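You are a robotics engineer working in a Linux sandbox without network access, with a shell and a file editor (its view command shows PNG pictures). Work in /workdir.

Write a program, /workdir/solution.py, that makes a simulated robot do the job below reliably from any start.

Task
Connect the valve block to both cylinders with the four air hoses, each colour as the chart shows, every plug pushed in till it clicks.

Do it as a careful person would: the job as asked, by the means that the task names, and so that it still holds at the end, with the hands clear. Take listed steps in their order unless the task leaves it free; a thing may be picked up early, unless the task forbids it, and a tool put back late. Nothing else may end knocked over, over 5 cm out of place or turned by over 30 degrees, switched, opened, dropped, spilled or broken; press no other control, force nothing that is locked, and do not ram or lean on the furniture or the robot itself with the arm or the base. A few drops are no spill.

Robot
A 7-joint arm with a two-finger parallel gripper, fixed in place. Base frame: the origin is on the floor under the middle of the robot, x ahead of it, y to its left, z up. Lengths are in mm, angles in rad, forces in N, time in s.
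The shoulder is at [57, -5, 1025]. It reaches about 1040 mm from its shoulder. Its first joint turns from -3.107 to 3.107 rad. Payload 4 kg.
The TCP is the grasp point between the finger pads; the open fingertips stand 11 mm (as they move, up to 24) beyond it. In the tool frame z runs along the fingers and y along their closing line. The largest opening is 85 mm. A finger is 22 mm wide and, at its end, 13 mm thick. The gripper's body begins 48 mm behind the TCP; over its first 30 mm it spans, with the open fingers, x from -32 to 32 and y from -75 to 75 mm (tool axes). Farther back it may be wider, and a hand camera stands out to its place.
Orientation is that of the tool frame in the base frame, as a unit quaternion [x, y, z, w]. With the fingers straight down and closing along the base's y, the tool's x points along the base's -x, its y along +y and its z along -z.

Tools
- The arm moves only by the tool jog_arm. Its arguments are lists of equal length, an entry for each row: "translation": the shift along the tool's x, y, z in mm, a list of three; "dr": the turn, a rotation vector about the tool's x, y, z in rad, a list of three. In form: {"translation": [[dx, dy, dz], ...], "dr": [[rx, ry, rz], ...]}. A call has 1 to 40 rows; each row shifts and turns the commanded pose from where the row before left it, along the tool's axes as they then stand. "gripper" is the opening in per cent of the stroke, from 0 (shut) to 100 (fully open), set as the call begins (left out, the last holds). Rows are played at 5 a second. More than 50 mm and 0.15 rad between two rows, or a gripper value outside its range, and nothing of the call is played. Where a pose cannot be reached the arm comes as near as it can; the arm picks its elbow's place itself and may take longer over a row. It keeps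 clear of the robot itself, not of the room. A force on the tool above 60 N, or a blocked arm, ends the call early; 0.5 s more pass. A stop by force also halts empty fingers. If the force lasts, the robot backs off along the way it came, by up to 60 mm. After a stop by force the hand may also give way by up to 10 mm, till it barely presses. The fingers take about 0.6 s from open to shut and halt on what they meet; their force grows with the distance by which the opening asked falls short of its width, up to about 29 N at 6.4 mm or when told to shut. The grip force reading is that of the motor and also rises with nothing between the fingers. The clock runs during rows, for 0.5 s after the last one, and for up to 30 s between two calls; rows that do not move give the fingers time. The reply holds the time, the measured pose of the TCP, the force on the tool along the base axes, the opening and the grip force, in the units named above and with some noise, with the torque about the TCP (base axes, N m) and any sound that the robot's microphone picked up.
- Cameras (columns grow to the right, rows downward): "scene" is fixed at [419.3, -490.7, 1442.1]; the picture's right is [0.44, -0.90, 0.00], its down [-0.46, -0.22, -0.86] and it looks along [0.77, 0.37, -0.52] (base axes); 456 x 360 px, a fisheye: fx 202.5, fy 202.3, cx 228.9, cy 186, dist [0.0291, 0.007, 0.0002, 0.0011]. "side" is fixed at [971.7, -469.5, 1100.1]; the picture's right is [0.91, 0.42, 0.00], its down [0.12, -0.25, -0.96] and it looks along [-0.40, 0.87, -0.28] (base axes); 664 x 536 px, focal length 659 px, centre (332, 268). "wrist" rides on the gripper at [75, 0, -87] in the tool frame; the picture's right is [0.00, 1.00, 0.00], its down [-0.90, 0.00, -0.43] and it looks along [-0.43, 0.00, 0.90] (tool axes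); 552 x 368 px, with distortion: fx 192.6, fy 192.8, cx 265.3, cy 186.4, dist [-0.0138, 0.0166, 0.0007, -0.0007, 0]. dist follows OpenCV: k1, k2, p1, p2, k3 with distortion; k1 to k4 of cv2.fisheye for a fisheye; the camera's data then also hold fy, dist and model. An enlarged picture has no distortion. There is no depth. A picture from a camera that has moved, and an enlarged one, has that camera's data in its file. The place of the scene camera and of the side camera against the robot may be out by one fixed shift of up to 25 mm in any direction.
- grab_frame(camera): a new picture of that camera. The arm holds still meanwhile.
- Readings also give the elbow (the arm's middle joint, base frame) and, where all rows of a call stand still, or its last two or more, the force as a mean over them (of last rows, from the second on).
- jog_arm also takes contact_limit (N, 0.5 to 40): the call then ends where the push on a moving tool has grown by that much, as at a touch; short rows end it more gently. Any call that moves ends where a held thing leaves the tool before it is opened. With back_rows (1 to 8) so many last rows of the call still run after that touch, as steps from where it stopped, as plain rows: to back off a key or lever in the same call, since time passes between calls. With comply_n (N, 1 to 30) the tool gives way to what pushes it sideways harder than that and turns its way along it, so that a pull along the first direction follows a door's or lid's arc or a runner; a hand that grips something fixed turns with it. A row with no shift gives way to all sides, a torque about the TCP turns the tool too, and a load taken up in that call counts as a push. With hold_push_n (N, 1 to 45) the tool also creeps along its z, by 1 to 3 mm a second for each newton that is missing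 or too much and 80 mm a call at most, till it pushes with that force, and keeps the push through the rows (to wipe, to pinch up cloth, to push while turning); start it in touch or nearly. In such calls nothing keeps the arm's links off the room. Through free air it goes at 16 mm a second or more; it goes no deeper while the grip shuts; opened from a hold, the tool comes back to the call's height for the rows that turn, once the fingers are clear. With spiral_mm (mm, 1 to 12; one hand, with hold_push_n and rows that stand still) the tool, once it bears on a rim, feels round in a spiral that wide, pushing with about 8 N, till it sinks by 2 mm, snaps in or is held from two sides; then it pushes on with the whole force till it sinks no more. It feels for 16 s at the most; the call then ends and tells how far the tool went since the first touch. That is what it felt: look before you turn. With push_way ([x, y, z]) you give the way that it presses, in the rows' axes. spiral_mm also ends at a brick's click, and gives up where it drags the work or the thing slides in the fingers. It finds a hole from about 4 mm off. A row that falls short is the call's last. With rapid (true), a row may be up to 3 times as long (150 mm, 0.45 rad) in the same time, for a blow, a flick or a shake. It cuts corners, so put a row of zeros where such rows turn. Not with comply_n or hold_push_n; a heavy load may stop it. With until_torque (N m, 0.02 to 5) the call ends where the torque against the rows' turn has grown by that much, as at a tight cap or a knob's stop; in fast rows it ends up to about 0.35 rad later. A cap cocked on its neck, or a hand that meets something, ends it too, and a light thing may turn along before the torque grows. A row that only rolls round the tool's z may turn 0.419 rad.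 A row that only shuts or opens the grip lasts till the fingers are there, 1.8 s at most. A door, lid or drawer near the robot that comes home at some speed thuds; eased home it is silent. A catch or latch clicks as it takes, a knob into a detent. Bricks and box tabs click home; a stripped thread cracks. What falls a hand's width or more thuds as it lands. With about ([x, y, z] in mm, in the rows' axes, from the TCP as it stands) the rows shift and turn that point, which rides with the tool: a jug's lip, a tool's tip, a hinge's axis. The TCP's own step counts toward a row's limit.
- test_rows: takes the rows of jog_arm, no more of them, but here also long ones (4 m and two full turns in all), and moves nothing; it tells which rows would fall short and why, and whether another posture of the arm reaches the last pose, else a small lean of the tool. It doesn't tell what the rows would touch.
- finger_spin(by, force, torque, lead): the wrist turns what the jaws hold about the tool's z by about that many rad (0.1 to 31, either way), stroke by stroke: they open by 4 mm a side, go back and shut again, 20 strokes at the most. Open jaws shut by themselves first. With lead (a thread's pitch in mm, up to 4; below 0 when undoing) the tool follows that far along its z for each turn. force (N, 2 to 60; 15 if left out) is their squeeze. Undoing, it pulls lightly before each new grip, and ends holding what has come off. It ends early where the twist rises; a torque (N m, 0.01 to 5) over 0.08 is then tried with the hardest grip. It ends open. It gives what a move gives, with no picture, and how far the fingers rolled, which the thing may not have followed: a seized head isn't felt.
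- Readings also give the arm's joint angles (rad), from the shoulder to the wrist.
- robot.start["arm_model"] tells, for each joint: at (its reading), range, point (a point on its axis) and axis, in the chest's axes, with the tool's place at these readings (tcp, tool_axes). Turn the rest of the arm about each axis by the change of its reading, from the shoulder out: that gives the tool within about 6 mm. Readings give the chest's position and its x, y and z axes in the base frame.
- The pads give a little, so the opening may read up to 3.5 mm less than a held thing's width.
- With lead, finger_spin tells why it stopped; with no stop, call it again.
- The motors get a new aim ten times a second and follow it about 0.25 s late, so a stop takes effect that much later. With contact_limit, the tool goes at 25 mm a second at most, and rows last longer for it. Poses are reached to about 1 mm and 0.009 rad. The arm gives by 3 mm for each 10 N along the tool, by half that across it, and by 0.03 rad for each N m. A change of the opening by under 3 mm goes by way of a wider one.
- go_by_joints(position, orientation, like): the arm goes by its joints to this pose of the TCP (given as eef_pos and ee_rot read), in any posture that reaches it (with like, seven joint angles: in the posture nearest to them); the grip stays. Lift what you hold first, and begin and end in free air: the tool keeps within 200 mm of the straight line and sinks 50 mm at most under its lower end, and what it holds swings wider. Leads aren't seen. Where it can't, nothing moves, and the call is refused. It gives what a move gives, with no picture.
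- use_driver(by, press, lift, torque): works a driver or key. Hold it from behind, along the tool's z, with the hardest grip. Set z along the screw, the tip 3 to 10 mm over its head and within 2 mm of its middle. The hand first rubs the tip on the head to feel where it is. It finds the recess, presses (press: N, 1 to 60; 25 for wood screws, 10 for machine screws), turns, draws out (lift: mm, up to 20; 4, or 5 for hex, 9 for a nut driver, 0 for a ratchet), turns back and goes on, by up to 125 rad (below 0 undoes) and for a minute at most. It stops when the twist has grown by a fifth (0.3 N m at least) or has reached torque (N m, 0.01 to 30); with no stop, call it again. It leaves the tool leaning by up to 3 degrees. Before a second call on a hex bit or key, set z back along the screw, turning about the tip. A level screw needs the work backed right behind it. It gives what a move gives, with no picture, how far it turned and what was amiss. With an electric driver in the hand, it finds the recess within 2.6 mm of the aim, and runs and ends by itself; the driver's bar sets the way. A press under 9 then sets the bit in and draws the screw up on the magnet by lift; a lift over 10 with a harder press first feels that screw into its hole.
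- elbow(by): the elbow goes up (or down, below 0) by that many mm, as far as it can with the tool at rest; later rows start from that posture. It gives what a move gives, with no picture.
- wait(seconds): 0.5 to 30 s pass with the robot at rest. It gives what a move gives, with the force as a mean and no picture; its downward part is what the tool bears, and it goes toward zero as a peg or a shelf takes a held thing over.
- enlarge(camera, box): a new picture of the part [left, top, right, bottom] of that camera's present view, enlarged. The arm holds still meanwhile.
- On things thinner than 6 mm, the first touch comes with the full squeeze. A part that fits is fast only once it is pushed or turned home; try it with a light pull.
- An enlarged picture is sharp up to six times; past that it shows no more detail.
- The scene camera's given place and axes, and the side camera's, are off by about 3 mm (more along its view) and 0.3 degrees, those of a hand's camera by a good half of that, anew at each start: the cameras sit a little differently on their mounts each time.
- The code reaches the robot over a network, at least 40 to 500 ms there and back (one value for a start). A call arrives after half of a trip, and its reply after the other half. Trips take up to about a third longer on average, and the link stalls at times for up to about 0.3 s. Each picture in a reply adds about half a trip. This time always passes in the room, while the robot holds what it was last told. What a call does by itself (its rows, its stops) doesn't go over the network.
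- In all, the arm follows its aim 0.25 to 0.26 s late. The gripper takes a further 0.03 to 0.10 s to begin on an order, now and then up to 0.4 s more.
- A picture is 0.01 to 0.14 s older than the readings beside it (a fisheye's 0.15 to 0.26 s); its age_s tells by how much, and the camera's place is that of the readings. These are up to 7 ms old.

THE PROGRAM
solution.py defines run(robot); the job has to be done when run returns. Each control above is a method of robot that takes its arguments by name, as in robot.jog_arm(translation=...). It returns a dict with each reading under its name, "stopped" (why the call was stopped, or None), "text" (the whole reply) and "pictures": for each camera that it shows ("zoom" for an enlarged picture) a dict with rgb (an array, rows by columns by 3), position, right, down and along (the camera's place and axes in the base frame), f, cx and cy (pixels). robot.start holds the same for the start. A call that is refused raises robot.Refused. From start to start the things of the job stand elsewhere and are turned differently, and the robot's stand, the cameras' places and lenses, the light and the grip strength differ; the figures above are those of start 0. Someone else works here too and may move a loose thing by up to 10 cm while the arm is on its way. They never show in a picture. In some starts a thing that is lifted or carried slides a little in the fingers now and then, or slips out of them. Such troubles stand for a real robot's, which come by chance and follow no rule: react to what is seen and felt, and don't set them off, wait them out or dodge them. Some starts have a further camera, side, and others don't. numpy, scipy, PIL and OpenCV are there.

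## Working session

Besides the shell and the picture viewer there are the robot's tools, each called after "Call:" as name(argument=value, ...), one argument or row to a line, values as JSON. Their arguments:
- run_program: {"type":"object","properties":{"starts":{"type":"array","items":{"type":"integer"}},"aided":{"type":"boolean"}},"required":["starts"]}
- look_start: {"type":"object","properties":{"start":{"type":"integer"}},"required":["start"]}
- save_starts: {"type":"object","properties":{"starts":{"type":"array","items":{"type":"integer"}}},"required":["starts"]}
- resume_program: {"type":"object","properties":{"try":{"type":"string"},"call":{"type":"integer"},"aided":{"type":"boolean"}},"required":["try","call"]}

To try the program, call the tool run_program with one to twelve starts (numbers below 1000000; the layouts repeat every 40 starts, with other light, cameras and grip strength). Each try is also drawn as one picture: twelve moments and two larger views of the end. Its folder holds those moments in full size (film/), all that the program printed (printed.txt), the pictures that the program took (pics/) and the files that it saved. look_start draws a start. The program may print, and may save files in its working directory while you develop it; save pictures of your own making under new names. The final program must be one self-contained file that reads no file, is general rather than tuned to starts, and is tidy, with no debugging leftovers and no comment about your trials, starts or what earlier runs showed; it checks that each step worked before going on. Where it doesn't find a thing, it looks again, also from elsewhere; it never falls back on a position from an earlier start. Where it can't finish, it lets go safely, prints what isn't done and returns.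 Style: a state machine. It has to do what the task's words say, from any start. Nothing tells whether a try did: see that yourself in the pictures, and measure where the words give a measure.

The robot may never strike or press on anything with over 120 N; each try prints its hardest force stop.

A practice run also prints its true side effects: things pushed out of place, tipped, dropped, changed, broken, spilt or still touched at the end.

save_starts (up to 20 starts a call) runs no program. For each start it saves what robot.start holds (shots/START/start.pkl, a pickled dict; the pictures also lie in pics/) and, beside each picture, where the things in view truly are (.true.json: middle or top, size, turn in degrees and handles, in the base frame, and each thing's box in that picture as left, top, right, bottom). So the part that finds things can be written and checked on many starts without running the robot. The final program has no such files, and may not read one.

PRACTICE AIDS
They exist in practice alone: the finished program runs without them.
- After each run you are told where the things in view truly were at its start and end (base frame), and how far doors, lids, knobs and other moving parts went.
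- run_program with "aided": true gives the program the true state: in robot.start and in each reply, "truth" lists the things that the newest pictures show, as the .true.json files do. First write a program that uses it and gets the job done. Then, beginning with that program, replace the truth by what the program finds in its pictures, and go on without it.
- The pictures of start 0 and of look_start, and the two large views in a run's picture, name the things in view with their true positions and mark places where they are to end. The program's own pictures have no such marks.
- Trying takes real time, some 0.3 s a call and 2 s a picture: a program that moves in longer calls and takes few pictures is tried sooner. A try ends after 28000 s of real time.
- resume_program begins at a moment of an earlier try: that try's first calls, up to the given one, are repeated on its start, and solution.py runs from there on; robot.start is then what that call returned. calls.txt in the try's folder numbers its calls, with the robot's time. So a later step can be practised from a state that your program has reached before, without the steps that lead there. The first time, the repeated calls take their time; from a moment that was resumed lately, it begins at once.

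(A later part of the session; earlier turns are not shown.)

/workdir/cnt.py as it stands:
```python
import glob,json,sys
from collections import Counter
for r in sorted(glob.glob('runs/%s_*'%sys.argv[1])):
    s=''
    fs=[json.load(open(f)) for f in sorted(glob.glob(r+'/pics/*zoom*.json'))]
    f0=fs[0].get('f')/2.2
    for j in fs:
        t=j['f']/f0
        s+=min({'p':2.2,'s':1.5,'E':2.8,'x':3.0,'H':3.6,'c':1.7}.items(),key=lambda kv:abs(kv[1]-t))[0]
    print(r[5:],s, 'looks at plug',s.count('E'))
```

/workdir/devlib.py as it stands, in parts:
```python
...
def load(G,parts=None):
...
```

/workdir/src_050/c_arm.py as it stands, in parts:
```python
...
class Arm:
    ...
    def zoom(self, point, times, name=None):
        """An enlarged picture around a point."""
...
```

Call:
run_program(
  starts=[2025,2033,2013,2031,2029,2026,2021,2001,2019,2014,2009,2022],
)

```text
start 2025: the program ran to its end; ended at 601 s after 281 calls; force stops 0; side effects: none; picture: runs/050_start2025/film.png
truly, at the start (base frame, mm): red air hose middle [500.0, 296.0, 778.0]; red plug middle [447.0, 202.0, 747.0], turned -15.0 degrees; red plug middle [496.0, 189.0, 747.0], turned -15.0 degrees; blue air hose middle [16.0, 674.0, 743.0]; blue plug middle [-102.0, 620.0, 747.0], turned -55.0 degrees; blue plug middle [-73.0, 580.0, 747.0], turned -55.0 degrees; yellow air hose middle [163.0, 680.0, 743.0]; yellow plug middle [76.0, 599.0, 747.0], turned -53.0 degrees; yellow plug middle [106.0, 559.0, 747.0], turned -53.0 degrees; green air hose middle [569.0, 170.0, 743.0]; green plug middle [445.0, 131.0, 747.0], turned -62.0 degrees; green plug middle [468.0, 87.0, 747.0], turned -62.0 degrees
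truly, at the end (base frame, mm): red air hose middle [161.0, 435.0, 765.0]; red plug middle [276.0, 487.0, 780.0], turned 135.0 degrees; red plug middle [210.0, 553.0, 780.0], turned 135.0 degrees; blue air hose middle [311.0, 293.0, 765.0]; blue plug middle [479.0, 284.0, 780.0], turned 135.0 degrees; blue plug middle [309.0, 455.0, 780.0], turned 135.0 degrees; yellow air hose middle [187.0, 438.0, 761.0]; yellow plug middle [341.0, 422.0, 779.0], turned 135.0 degrees; yellow plug middle [171.0, 593.0, 780.0], turned 135.0 degrees; green air hose middle [316.0, 270.0, 758.0]; green plug middle [439.0, 324.0, 780.0], turned 135.0 degrees; green plug middle [374.0, 390.0, 780.0], turned 135.0 degrees; hose chart middle [501.0, 598.0, 873.0], turned -58.0 degrees
All four hoses are connected as the chart shows.

start 2033: the program ran to its end; ended at 993 s after 410 calls; force stops 0; side effects: none; picture: runs/050_start2033/film.png
truly, at the start (base frame, mm): red air hose middle [453.0, 359.0, 815.0]; red plug middle [417.0, 289.0, 747.0], turned -29.0 degrees; red plug middle [461.0, 266.0, 747.0], turned -29.0 degrees; blue air hose middle [3.0, 724.0, 743.0]; blue plug middle [-93.0, 635.0, 747.0], turned -36.0 degrees; blue plug middle [-52.0, 606.0, 747.0], turned -36.0 degrees; yellow air hose middle [76.0, 620.0, 743.0]; yellow plug middle [32.0, 497.0, 747.0], turned -9.0 degrees; yellow plug middle [82.0, 490.0, 747.0], turned -9.0 degrees; green air hose middle [614.0, 200.0, 743.0]; green plug middle [521.0, 109.0, 747.0], turned -35.0 degrees; green plug middle [562.0, 80.0, 747.0], turned -35.0 degrees
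truly, at the end (base frame, mm): red air hose middle [199.0, 414.0, 774.0]; red plug middle [210.0, 553.0, 780.0], turned 120.0 degrees; red plug middle [276.0, 487.0, 780.0], turned 134.0 degrees; blue air hose middle [314.0, 290.0, 764.0]; blue plug middle [479.0, 284.0, 780.0], turned 135.0 degrees; blue plug middle [309.0, 455.0, 780.0], turned 135.0 degrees; yellow air hose middle [178.0, 429.0, 757.0]; yellow plug middle [341.0, 422.0, 780.0], turned 134.0 degrees; yellow plug middle [171.0, 592.0, 780.0], turned 136.0 degrees; green air hose middle [317.0, 269.0, 759.0]; green plug middle [440.0, 324.0, 780.0], turned 135.0 degrees; green plug middle [374.0, 390.0, 780.0], turned 135.0 degrees
All four hoses are connected as the chart shows.

start 2013: the program ran to its end; ended at 598 s after 279 calls; force stops 0; side effects: none; picture: runs/050_start2013/film.png
truly, at the start (base frame, mm): red air hose middle [513.0, 288.0, 743.0]; red plug middle [394.0, 250.0, 747.0], turned -24.0 degrees; red plug middle [440.0, 230.0, 747.0], turned -23.0 degrees; blue air hose middle [179.0, 781.0, 743.0]; blue plug middle [51.0, 756.0, 747.0], turned -68.0 degrees; blue plug middle [70.0, 710.0, 747.0], turned -68.0 degrees; yellow air hose middle [226.0, 574.0, 774.0]; yellow plug middle [115.0, 526.0, 747.0], turned -49.0 degrees; yellow plug middle [148.0, 488.0, 748.0], turned -49.0 degrees; green air hose middle [766.0, 236.0, 743.0]; green plug middle [638.0, 213.0, 747.0], turned -69.0 degrees; green plug middle [656.0, 167.0, 747.0], turned -69.0 degrees
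truly, at the end (base frame, mm): red air hose middle [171.0, 508.0, 760.0]; red plug middle [312.0, 523.0, 780.0], turned 135.0 degrees; red plug middle [246.0, 588.0, 780.0], turned 135.0 degrees; blue air hose middle [348.0, 327.0, 762.0]; blue plug middle [514.0, 319.0, 780.0], turned 135.0 degrees; blue plug middle [344.0, 490.0, 780.0], turned 135.0 degrees; yellow air hose middle [212.0, 465.0, 755.0]; yellow plug middle [377.0, 458.0, 780.0], turned 135.0 degrees; yellow plug middle [205.0, 627.0, 780.0], turned 135.0 degrees; green air hose middle [352.0, 305.0, 758.0]; green plug middle [474.0, 359.0, 780.0], turned 135.0 degrees; green plug middle [409.0, 425.0, 780.0], turned 135.0 degrees
All four hoses are connected as the chart shows.

start 2031: the program ran to its end; ended at 563 s after 283 calls; force stops 0; side effects: none; picture: runs/050_start2031/film.png
truly, at the start (base frame, mm): red air hose middle [726.0, 225.0, 743.0]; red plug middle [596.0, 217.0, 747.0], turned -75.0 degrees; red plug middle [609.0, 169.0, 747.0], turned -75.0 degrees; blue air hose middle [236.0, 737.0, 743.0]; blue plug middle [105.0, 735.0, 747.0], turned -78.0 degrees; blue plug middle [117.0, 686.0, 747.0], turned -78.0 degrees; yellow air hose middle [186.0, 558.0, 743.0]; yellow plug middle [82.0, 483.0, 747.0], turned -44.0 degrees; yellow plug middle [118.0, 448.0, 747.0], turned -44.0 degrees; green air hose middle [651.0, 180.0, 749.0]; green plug middle [592.0, 64.0, 747.0], turned -15.0 degrees; green plug middle [640.0, 51.0, 747.0], turned -15.0 degrees
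truly, at the end (base frame, mm): red air hose middle [226.0, 430.0, 760.0]; red plug middle [346.0, 487.0, 780.0], turned 135.0 degrees; red plug middle [281.0, 553.0, 780.0], turned 135.0 degrees; blue air hose middle [383.0, 291.0, 768.0]; blue plug middle [550.0, 284.0, 780.0], turned 135.0 degrees; blue plug middle [380.0, 455.0, 780.0], turned 135.0 degrees; yellow air hose middle [248.0, 428.0, 758.0]; yellow plug middle [412.0, 422.0, 780.0], turned 134.0 degrees; yellow plug middle [242.0, 593.0, 780.0], turned 135.0 degrees; green air hose middle [388.0, 269.0, 761.0]; green plug middle [510.0, 324.0, 780.0], turned 135.0 degrees; green plug middle [445.0, 390.0, 780.0], turned 135.0 degrees
All four hoses are connected as the chart shows.

start 2029: the program ran to its end; ended at 630 s after 262 calls; force stops 0; side effects: none; picture: runs/050_start2029/film.png
truly, at the start (base frame, mm): red air hose middle [730.0, 239.0, 743.0]; red plug middle [632.0, 153.0, 747.0], turned -38.0 degrees; red plug middle [672.0, 122.0, 747.0], turned -38.0 degrees; blue air hose middle [154.0, 786.0, 743.0]; blue plug middle [62.0, 695.0, 747.0], turned -34.0 degrees; blue plug middle [103.0, 666.0, 747.0], turned -34.0 degrees; yellow air hose middle [175.0, 657.0, 743.0]; yellow plug middle [52.0, 619.0, 747.0], turned -64.0 degrees; yellow plug middle [74.0, 574.0, 747.0], turned -64.0 degrees; green air hose middle [629.0, 130.0, 746.0]; green plug middle [504.0, 94.0, 747.0], turned -60.0 degrees; green plug middle [529.0, 50.0, 747.0], turned -60.0 degrees
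truly, at the end (base frame, mm): red air hose middle [229.0, 429.0, 760.0]; red plug middle [347.0, 487.0, 780.0], turned 135.0 degrees; red plug middle [281.0, 553.0, 780.0], turned 135.0 degrees; blue air hose middle [383.0, 291.0, 764.0]; blue plug middle [550.0, 285.0, 780.0], turned 135.0 degrees; blue plug middle [379.0, 454.0, 780.0], turned 135.0 degrees; yellow air hose middle [248.0, 428.0, 759.0]; yellow plug middle [412.0, 422.0, 780.0], turned 134.0 degrees; yellow plug middle [242.0, 592.0, 780.0], turned 135.0 degrees; green air hose middle [384.0, 275.0, 758.0]; green plug middle [510.0, 324.0, 780.0], turned 135.0 degrees; green plug middle [445.0, 390.0, 780.0], turned 135.0 degrees; hose chart middle [583.0, 656.0, 873.0], turned -42.0 degrees
All four hoses are connected as the chart shows.

start 2026: the program ran to its end; ended at 615 s after 295 calls; force stops 0; side effects: none; picture: runs/050_start2026/film.png
truly, at the start (base frame, mm): red air hose middle [626.0, 274.0, 743.0]; red plug middle [533.0, 177.0, 747.0], turned -13.0 degrees; red plug middle [581.0, 166.0, 747.0], turned -13.0 degrees; blue air hose middle [115.0, 727.0, 743.0]; blue plug middle [-3.0, 673.0, 747.0], turned -55.0 degrees; blue plug middle [26.0, 632.0, 747.0], turned -55.0 degrees; yellow air hose middle [184.0, 586.0, 743.0]; yellow plug middle [108.0, 492.0, 747.0], turned -42.0 degrees; yellow plug middle [145.0, 459.0, 747.0], turned -42.0 degrees; green air hose middle [828.0, 218.0, 743.0]; green plug middle [708.0, 166.0, 747.0], turned -56.0 degrees; green plug middle [736.0, 125.0, 747.0], turned -56.0 degrees
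truly, at the end (base frame, mm): red air hose middle [208.0, 459.0, 762.0]; red plug middle [347.0, 487.0, 780.0], turned 135.0 degrees; red plug middle [281.0, 553.0, 780.0], turned 135.0 degrees; blue air hose middle [383.0, 292.0, 764.0]; blue plug middle [550.0, 284.0, 780.0], turned 135.0 degrees; blue plug middle [380.0, 455.0, 780.0], turned 135.0 degrees; yellow air hose middle [254.0, 425.0, 759.0]; yellow plug middle [412.0, 422.0, 780.0], turned 135.0 degrees; yellow plug middle [242.0, 592.0, 780.0], turned 135.0 degrees; green air hose middle [388.0, 270.0, 758.0]; green plug middle [510.0, 324.0, 780.0], turned 135.0 degrees; green plug middle [445.0, 390.0, 780.0], turned 135.0 degrees; hose chart middle [669.0, 566.0, 873.0], turned -47.0 degrees
All four hoses are connected as the chart shows.

start 2021: the program ran to its end; ended at 799 s after 353 calls; force stops 0; side effects: none; picture: runs/050_start2021/film.png
truly, at the start (base frame, mm): red air hose middle [699.0, 228.0, 743.0]; red plug middle [574.0, 238.0, 747.0], turned -42.0 degrees; red plug middle [611.0, 204.0, 747.0], turned -42.0 degrees; blue air hose middle [225.0, 594.0, 743.0]; blue plug middle [115.0, 524.0, 747.0], turned -46.0 degrees; blue plug middle [150.0, 488.0, 747.0], turned -46.0 degrees; yellow air hose middle [370.0, 697.0, 744.0]; yellow plug middle [256.0, 635.0, 748.0], turned -50.0 degrees; yellow plug middle [287.0, 597.0, 747.0], turned -51.0 degrees; green air hose middle [882.0, 140.0, 743.0]; green plug middle [768.0, 76.0, 747.0], turned -50.0 degrees; green plug middle [801.0, 38.0, 747.0], turned -50.0 degrees
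truly, at the end (base frame, mm): red air hose middle [311.0, 448.0, 762.0]; red plug middle [453.0, 452.0, 780.0], turned 135.0 degrees; red plug middle [387.0, 518.0, 780.0], turned 135.0 degrees; blue air hose middle [490.0, 256.0, 764.0]; blue plug middle [656.0, 249.0, 780.0], turned 135.0 degrees; blue plug middle [486.0, 419.0, 780.0], turned 135.0 degrees; yellow air hose middle [354.0, 395.0, 758.0]; yellow plug middle [518.0, 387.0, 780.0], turned 134.0 degrees; yellow plug middle [348.0, 557.0, 780.0], turned 135.0 degrees; green air hose middle [497.0, 242.0, 759.0]; green plug middle [551.0, 354.0, 780.0], turned 135.0 degrees; green plug middle [616.0, 289.0, 780.0], turned 135.0 degrees; hose chart middle [665.0, 633.0, 873.0], turned -51.0 degrees
All four hoses are connected as the chart shows.

start 2001: the program ran to its end; ended at 571 s after 273 calls; force stops 0; side effects: none; picture: runs/050_start2001/film.png
truly, at the start (base frame, mm): red air hose middle [753.0, 286.0, 743.0]; red plug middle [631.0, 241.0, 747.0], turned -59.0 degrees; red plug middle [657.0, 198.0, 747.0], turned -59.0 degrees; blue air hose middle [212.0, 732.0, 743.0]; blue plug middle [82.0, 731.0, 747.0], turned -79.0 degrees; blue plug middle [92.0, 682.0, 747.0], turned -79.0 degrees; yellow air hose middle [264.0, 615.0, 800.0]; yellow plug middle [197.0, 540.0, 747.0], turned -31.0 degrees; yellow plug middle [240.0, 514.0, 747.0], turned -32.0 degrees; green air hose middle [746.0, 175.0, 743.0]; green plug middle [635.0, 106.0, 747.0], turned -48.0 degrees; green plug middle [668.0, 70.0, 747.0], turned -48.0 degrees
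truly, at the end (base frame, mm): red air hose middle [223.0, 433.0, 761.0]; red plug middle [347.0, 487.0, 780.0], turned 135.0 degrees; red plug middle [281.0, 553.0, 780.0], turned 135.0 degrees; blue air hose middle [384.0, 292.0, 762.0]; blue plug middle [550.0, 284.0, 780.0], turned 135.0 degrees; blue plug middle [380.0, 455.0, 780.0], turned 135.0 degrees; yellow air hose middle [245.0, 432.0, 758.0]; yellow plug middle [412.0, 422.0, 780.0], turned 135.0 degrees; yellow plug middle [242.0, 593.0, 780.0], turned 135.0 degrees; green air hose middle [388.0, 270.0, 758.0]; green plug middle [510.0, 324.0, 780.0], turned 135.0 degrees; green plug middle [445.0, 390.0, 780.0], turned 135.0 degrees; hose chart middle [604.0, 610.0, 873.0], turned -26.0 degrees
All four hoses are connected as the chart shows.

start 2019: the program ran to its end; ended at 633 s after 304 calls; force stops 0; side effects: none; picture: runs/050_start2019/film.png
truly, at the start (base frame, mm): red air hose middle [510.0, -414.0, 743.0]; red plug middle [401.0, -342.0, 747.0], turned -91.0 degrees; red plug middle [400.0, -392.0, 747.0], turned -91.0 degrees; blue air hose middle [529.0, 169.0, 744.0]; blue plug middle [404.0, 197.0, 747.0], turned -96.0 degrees; blue plug middle [399.0, 147.0, 747.0], turned -96.0 degrees; yellow air hose middle [431.0, 187.0, 743.0]; yellow plug middle [306.0, 204.0, 747.0], turned -94.0 degrees; yellow plug middle [303.0, 154.0, 747.0], turned -94.0 degrees; green air hose middle [388.0, -581.0, 743.0]; green plug middle [296.0, -489.0, 747.0], turned -124.0 degrees; green plug middle [268.0, -530.0, 747.0], turned -124.0 degrees; hose chart middle [642.0, -158.0, 873.0], turned -92.0 degrees
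truly, at the end (base frame, mm): red air hose middle [326.0, 31.0, 762.0]; red plug middle [440.0, -51.0, 780.0], turned 90.0 degrees; red plug middle [440.0, 42.0, 780.0], turned 90.0 degrees; blue air hose middle [347.0, -216.0, 767.0]; blue plug middle [440.0, -97.0, 780.0], turned 91.0 degrees; blue plug middle [440.0, -338.0, 780.0], turned 90.0 degrees; yellow air hose middle [330.0, -27.0, 758.0]; yellow plug middle [440.0, -143.0, 780.0], turned 90.0 degrees; yellow plug middle [440.0, 98.0, 780.0], turned 90.0 degrees; green air hose middle [315.0, -234.0, 757.0]; green plug middle [440.0, -282.0, 780.0], turned 90.0 degrees; green plug middle [440.0, -189.0, 780.0], turned 90.0 degrees; hose chart middle [642.0, -158.0, 873.0], turned -92.0 degrees
All four hoses are connected as the chart shows.

start 2014: the program ran to its end; ended at 615 s after 269 calls; force stops 0; side effects: none; picture: runs/050_start2014/film.png
truly, at the start (base frame, mm): red air hose middle [491.0, -387.0, 743.0]; red plug middle [366.0, -343.0, 747.0], turned -72.0 degrees; red plug middle [381.0, -390.0, 747.0], turned -72.0 degrees; blue air hose middle [503.0, 408.0, 739.0]; blue plug middle [383.0, 358.0, 748.0], turned -55.0 degrees; blue plug middle [412.0, 317.0, 747.0], turned -55.0 degrees; yellow air hose middle [525.0, 158.0, 743.0]; yellow plug middle [409.0, 151.0, 747.0], turned -95.0 degrees; yellow plug middle [405.0, 101.0, 747.0], turned -95.0 degrees; green air hose middle [616.0, -597.0, 743.0]; green plug middle [486.0, -584.0, 747.0], turned -85.0 degrees; green plug middle [490.0, -633.0, 747.0], turned -85.0 degrees
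truly, at the end (base frame, mm): red air hose middle [374.0, 30.0, 761.0]; red plug middle [490.0, -51.0, 780.0], turned 90.0 degrees; red plug middle [490.0, 42.0, 780.0], turned 90.0 degrees; blue air hose middle [377.0, -216.0, 763.0]; blue plug middle [490.0, -338.0, 780.0], turned 90.0 degrees; blue plug middle [489.0, -97.0, 780.0], turned 90.0 degrees; yellow air hose middle [383.0, -34.0, 759.0]; yellow plug middle [490.0, -143.0, 780.0], turned 89.0 degrees; yellow plug middle [490.0, 98.0, 780.0], turned 90.0 degrees; green air hose middle [372.0, -231.0, 758.0]; green plug middle [490.0, -189.0, 780.0], turned 90.0 degrees; green plug middle [490.0, -282.0, 780.0], turned 90.0 degrees; hose chart middle [752.0, -49.0, 873.0], turned -92.0 degrees
All four hoses are connected as the chart shows.

start 2009: the program ran to its end; ended at 657 s after 287 calls; force stops 0; side effects: none; picture: runs/050_start2009/film.png
truly, at the start (base frame, mm): red air hose middle [415.0, -318.0, 743.0]; red plug middle [296.0, -288.0, 747.0], turned -53.0 degrees; red plug middle [326.0, -327.0, 747.0], turned -53.0 degrees; blue air hose middle [574.0, 414.0, 743.0]; blue plug middle [444.0, 412.0, 747.0], turned -78.0 degrees; blue plug middle [454.0, 363.0, 747.0], turned -78.0 degrees; yellow air hose middle [471.0, 211.0, 743.0]; yellow plug middle [393.0, 160.0, 747.0], turned -90.0 degrees; yellow plug middle [393.0, 111.0, 747.0], turned -90.0 degrees; green air hose middle [407.0, -483.0, 743.0]; green plug middle [278.0, -465.0, 747.0], turned -87.0 degrees; green plug middle [280.0, -515.0, 747.0], turned -87.0 degrees
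truly, at the end (base frame, mm): red air hose middle [333.0, 91.0, 762.0]; red plug middle [440.0, -1.0, 780.0], turned 90.0 degrees; red plug middle [440.0, 92.0, 780.0], turned 90.0 degrees; blue air hose middle [327.0, -165.0, 764.0]; blue plug middle [440.0, -288.0, 780.0], turned 90.0 degrees; blue plug middle [440.0, -47.0, 780.0], turned 90.0 degrees; yellow air hose middle [338.0, 8.0, 761.0]; yellow plug middle [439.0, -93.0, 780.0], turned 89.0 degrees; yellow plug middle [440.0, 148.0, 780.0], turned 90.0 degrees; green air hose middle [315.0, -183.0, 758.0]; green plug middle [440.0, -232.0, 780.0], turned 90.0 degrees; green plug middle [440.0, -139.0, 780.0], turned 90.0 degrees; hose chart middle [711.0, -52.0, 873.0], turned -76.0 degrees
All four hoses are connected as the chart shows.

start 2022: the program ran to its end; ended at 560 s after 272 calls; force stops 0; side effects: none; picture: runs/050_start2022/film.png
truly, at the start (base frame, mm): red air hose middle [431.0, -195.0, 743.0]; red plug middle [342.0, -133.0, 747.0], turned -59.0 degrees; red plug middle [368.0, -175.0, 747.0], turned -59.0 degrees; blue air hose middle [548.0, 497.0, 743.0]; blue plug middle [419.0, 515.0, 747.0], turned -87.0 degrees; blue plug middle [422.0, 465.0, 747.0], turned -87.0 degrees; yellow air hose middle [423.0, 331.0, 743.0]; yellow plug middle [315.0, 392.0, 747.0], turned -119.0 degrees; yellow plug middle [291.0, 349.0, 747.0], turned -119.0 degrees; green air hose middle [395.0, -314.0, 743.0]; green plug middle [286.0, -243.0, 747.0], turned -112.0 degrees; green plug middle [267.0, -290.0, 747.0], turned -112.0 degrees; hose chart middle [690.0, 3.0, 873.0], turned -95.0 degrees
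truly, at the end (base frame, mm): red air hose middle [364.0, 214.0, 765.0]; red plug middle [440.0, 99.0, 780.0], turned 90.0 degrees; red plug middle [440.0, 192.0, 780.0], turned 90.0 degrees; blue air hose middle [327.0, -65.0, 763.0]; blue plug middle [440.0, -188.0, 780.0], turned 90.0 degrees; blue plug middle [440.0, 53.0, 780.0], turned 90.0 degrees; yellow air hose middle [330.0, 122.0, 757.0]; yellow plug middle [439.0, 7.0, 780.0], turned 90.0 degrees; yellow plug middle [440.0, 248.0, 780.0], turned 90.0 degrees; green air hose middle [315.0, -84.0, 758.0]; green plug middle [440.0, -132.0, 780.0], turned 90.0 degrees; green plug middle [439.0, -39.0, 780.0], turned 90.0 degrees; hose chart middle [690.0, 3.0, 873.0], turned -95.0 degrees
All four hoses are connected as the chart shows.
```

```bash
cd /workdir; python3 cnt.py 050; python3 endsheet.py $(ls runs | grep ^050_); cat endsheet.py; ls runs/050_start2033/pics | grep zoom.png | tail -40 | tr '\n' ' '
```

```text
050_start2001 ppppsssxxxxEHHsEHHsEHHsEHHsEHHsEHHsEHHsEHHxxx looks at plug 8
050_start2009 ppppsssxxxxEsxxxxEHsEHsEHsEHsEHHsEHsEHsEHHxxx looks at plug 9
050_start2013 ppppsssxxxxEHHsEHHsEHHsEHHsEHHsEHHsEHHsEHHxxx looks at plug 8
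050_start2014 ppppsssxxxxEHHsEHsEHsEHHsEHHsEHHsEHHsEHxxx looks at plug 8
050_start2019 ppppsssxxxxEHHsEHHsEHHsEsEHHsEHsEHHsEHsEHHsEHHHxxx looks at plug 10
050_start2021 ppppsssxxxxEsxxxxEHHHsEHsEsEHHsEsEsEHHsEHHsEHsEHsEHHxxx looks at plug 12
050_start2022 ppppsssxxxxEHHsEHHsEHsEHsEHsEHsEHsEHHxxx looks at plug 8
050_start2025 ppppsssxxxxEHHsEHHsEHssEsEHsEHHsEHHsEHHsEHHxxx looks at plug 9
050_start2026 ppppsssxxxxEHHsEHHsEHHsEsEHHsEHHsEHHsEHHsEHHxxx looks at plug 9
050_start2029 ppppsssxxxxEHsEHsxxEHsEHsEHsEHsEHsEHHxxx looks at plug 8
050_start2031 ppppsssxxxxEHHHsEHHsxxEHsEHsEHHsEHHsEHHsEHHxxx looks at plug 8
050_start2033 ppppsssxxxxEHsEHHsEsEsEHHsEHsEsEsEsEHHssEsEsEHsEHsEHHxxx looks at plug 15
import glob,cv2,numpy as np,sys
rows=[]
for r in sys.argv[1:]:
    Z=sorted(glob.glob('/workdir/runs/%s/pics/*zoom*.png'%r))
    im=np.hstack([cv2.resize(cv2.imread(f)[60:260],(300,109),interpolation=cv2.INTER_AREA) for f in Z[-3:]])
    cv2.putText(im,r.split('start')[1],(4,100),0,0.7,(255,0,255),2); rows.append(np.pad(im,((0,3),(0,8),(0,0))))
cv2.imwrite('/workdir/tmp/end.png',np.vstack([np.hstack(rows[i:i+2]) for i in range(0,len(rows),2)]))
091_zoom.png 109_zoom.png 111_zoom.png 136_zoom.png 138_zoom.png 159_zoom.png 161_zoom.png 175_zoom.png 177_zoom.png 191_zoom.png 194_zoom.png 207_zoom.png 221_zoom.png 223_zoom.png 240_zoom.png 243_zoom.png 262_zoom.png 264_zoom.png 283_zoom.png 285_zoom.png 300_zoom.png 302_zoom.png 316_zoom.png 318_zoom.png 320_zoom.png 340_zoom.png 342_zoom.png 363_zoom.png 365_zoom.png 377_zoom.png 394_zoom.png 396_zoom.png 410_zoom.png 425_zoom.png 427_zoom.png 437_zoom.png 439_zoom.png 453_zoom.png 456_zoom.png 459_zoom.png 
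```

View /workdir/tmp/end.png

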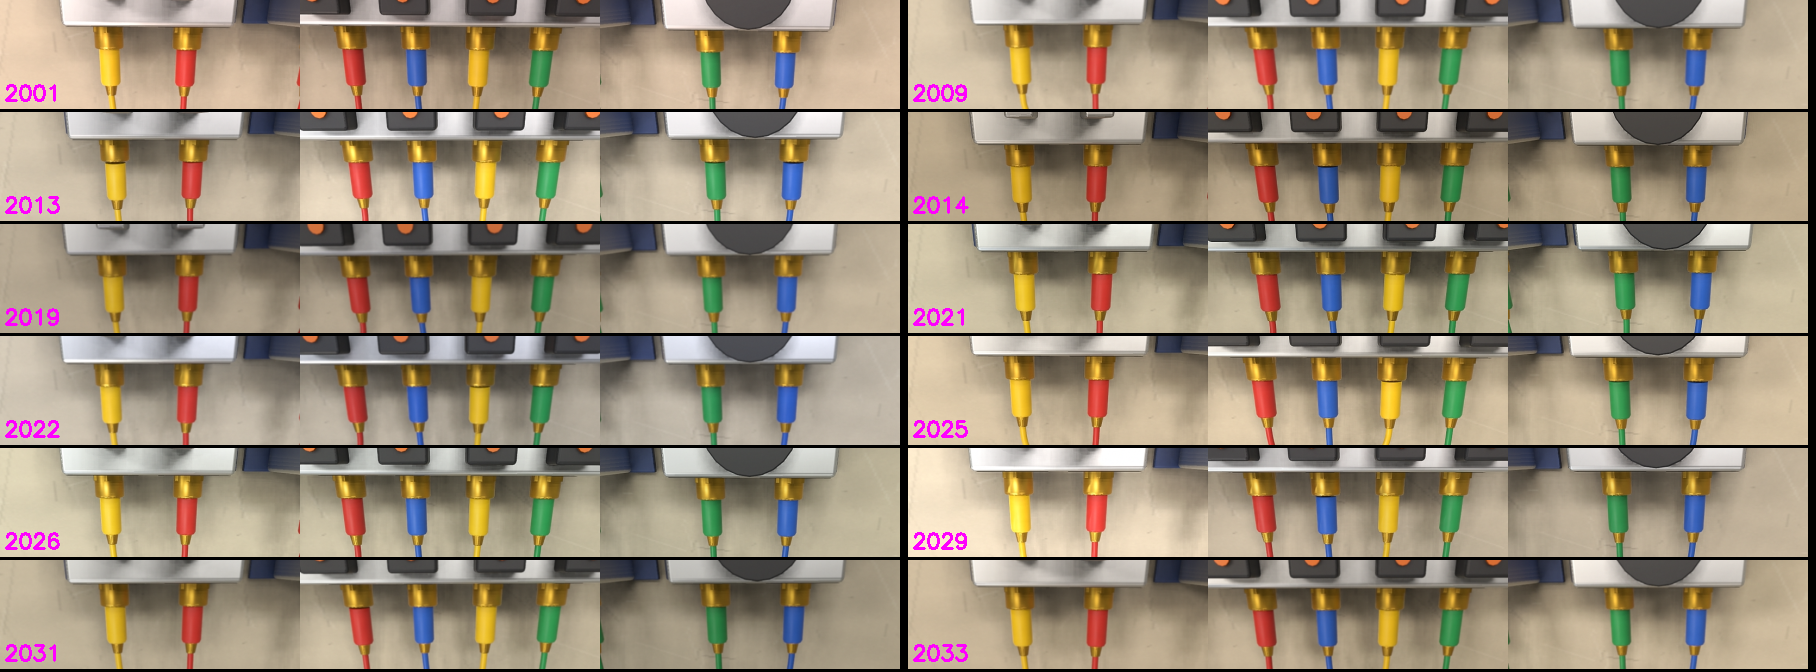

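```bash
cd /workdir; cat cnt.py; python3 - <<'E'
import glob,json,cv2,numpy as np
r='050_start2033'
ims=[]
for f in sorted(glob.glob(f'/workdir/runs/{r}/pics/*zoom.json')):
    j=json.load(open(f)); t=j['f']/192.6
    n=int(f.split('/')[-1][:3])
    if 2.6<t<2.95 and n>130:
        im=cv2.resize(cv2.imread(f.replace('.json','.png')),(384,256)); cv2.putText(im,str(n),(4,24),0,0.8,(255,0,255),2); ims.append(im)
while len(ims)%4: ims.append(ims[0]*0)
cv2.imwrite('/workdir/tmp/a.png',np.vstack([np.hstack(ims[i:i+4]) for i in range(0,len(ims),4)])); print(len(ims))
E
```

```text
import glob,json,sys
from collections import Counter
for r in sorted(glob.glob('runs/%s_*'%sys.argv[1])):
    s=''
    fs=[json.load(open(f)) for f in sorted(glob.glob(r+'/pics/*zoom*.json'))]
    f0=fs[0].get('f')/2.2
    for j in fs:
        t=j['f']/f0
        s+=min({'p':2.2,'s':1.5,'E':2.8,'x':3.0,'H':3.6,'c':1.7}.items(),key=lambda kv:abs(kv[1]-t))[0]
    print(r[5:],s, 'looks at plug',s.count('E'))
12
```

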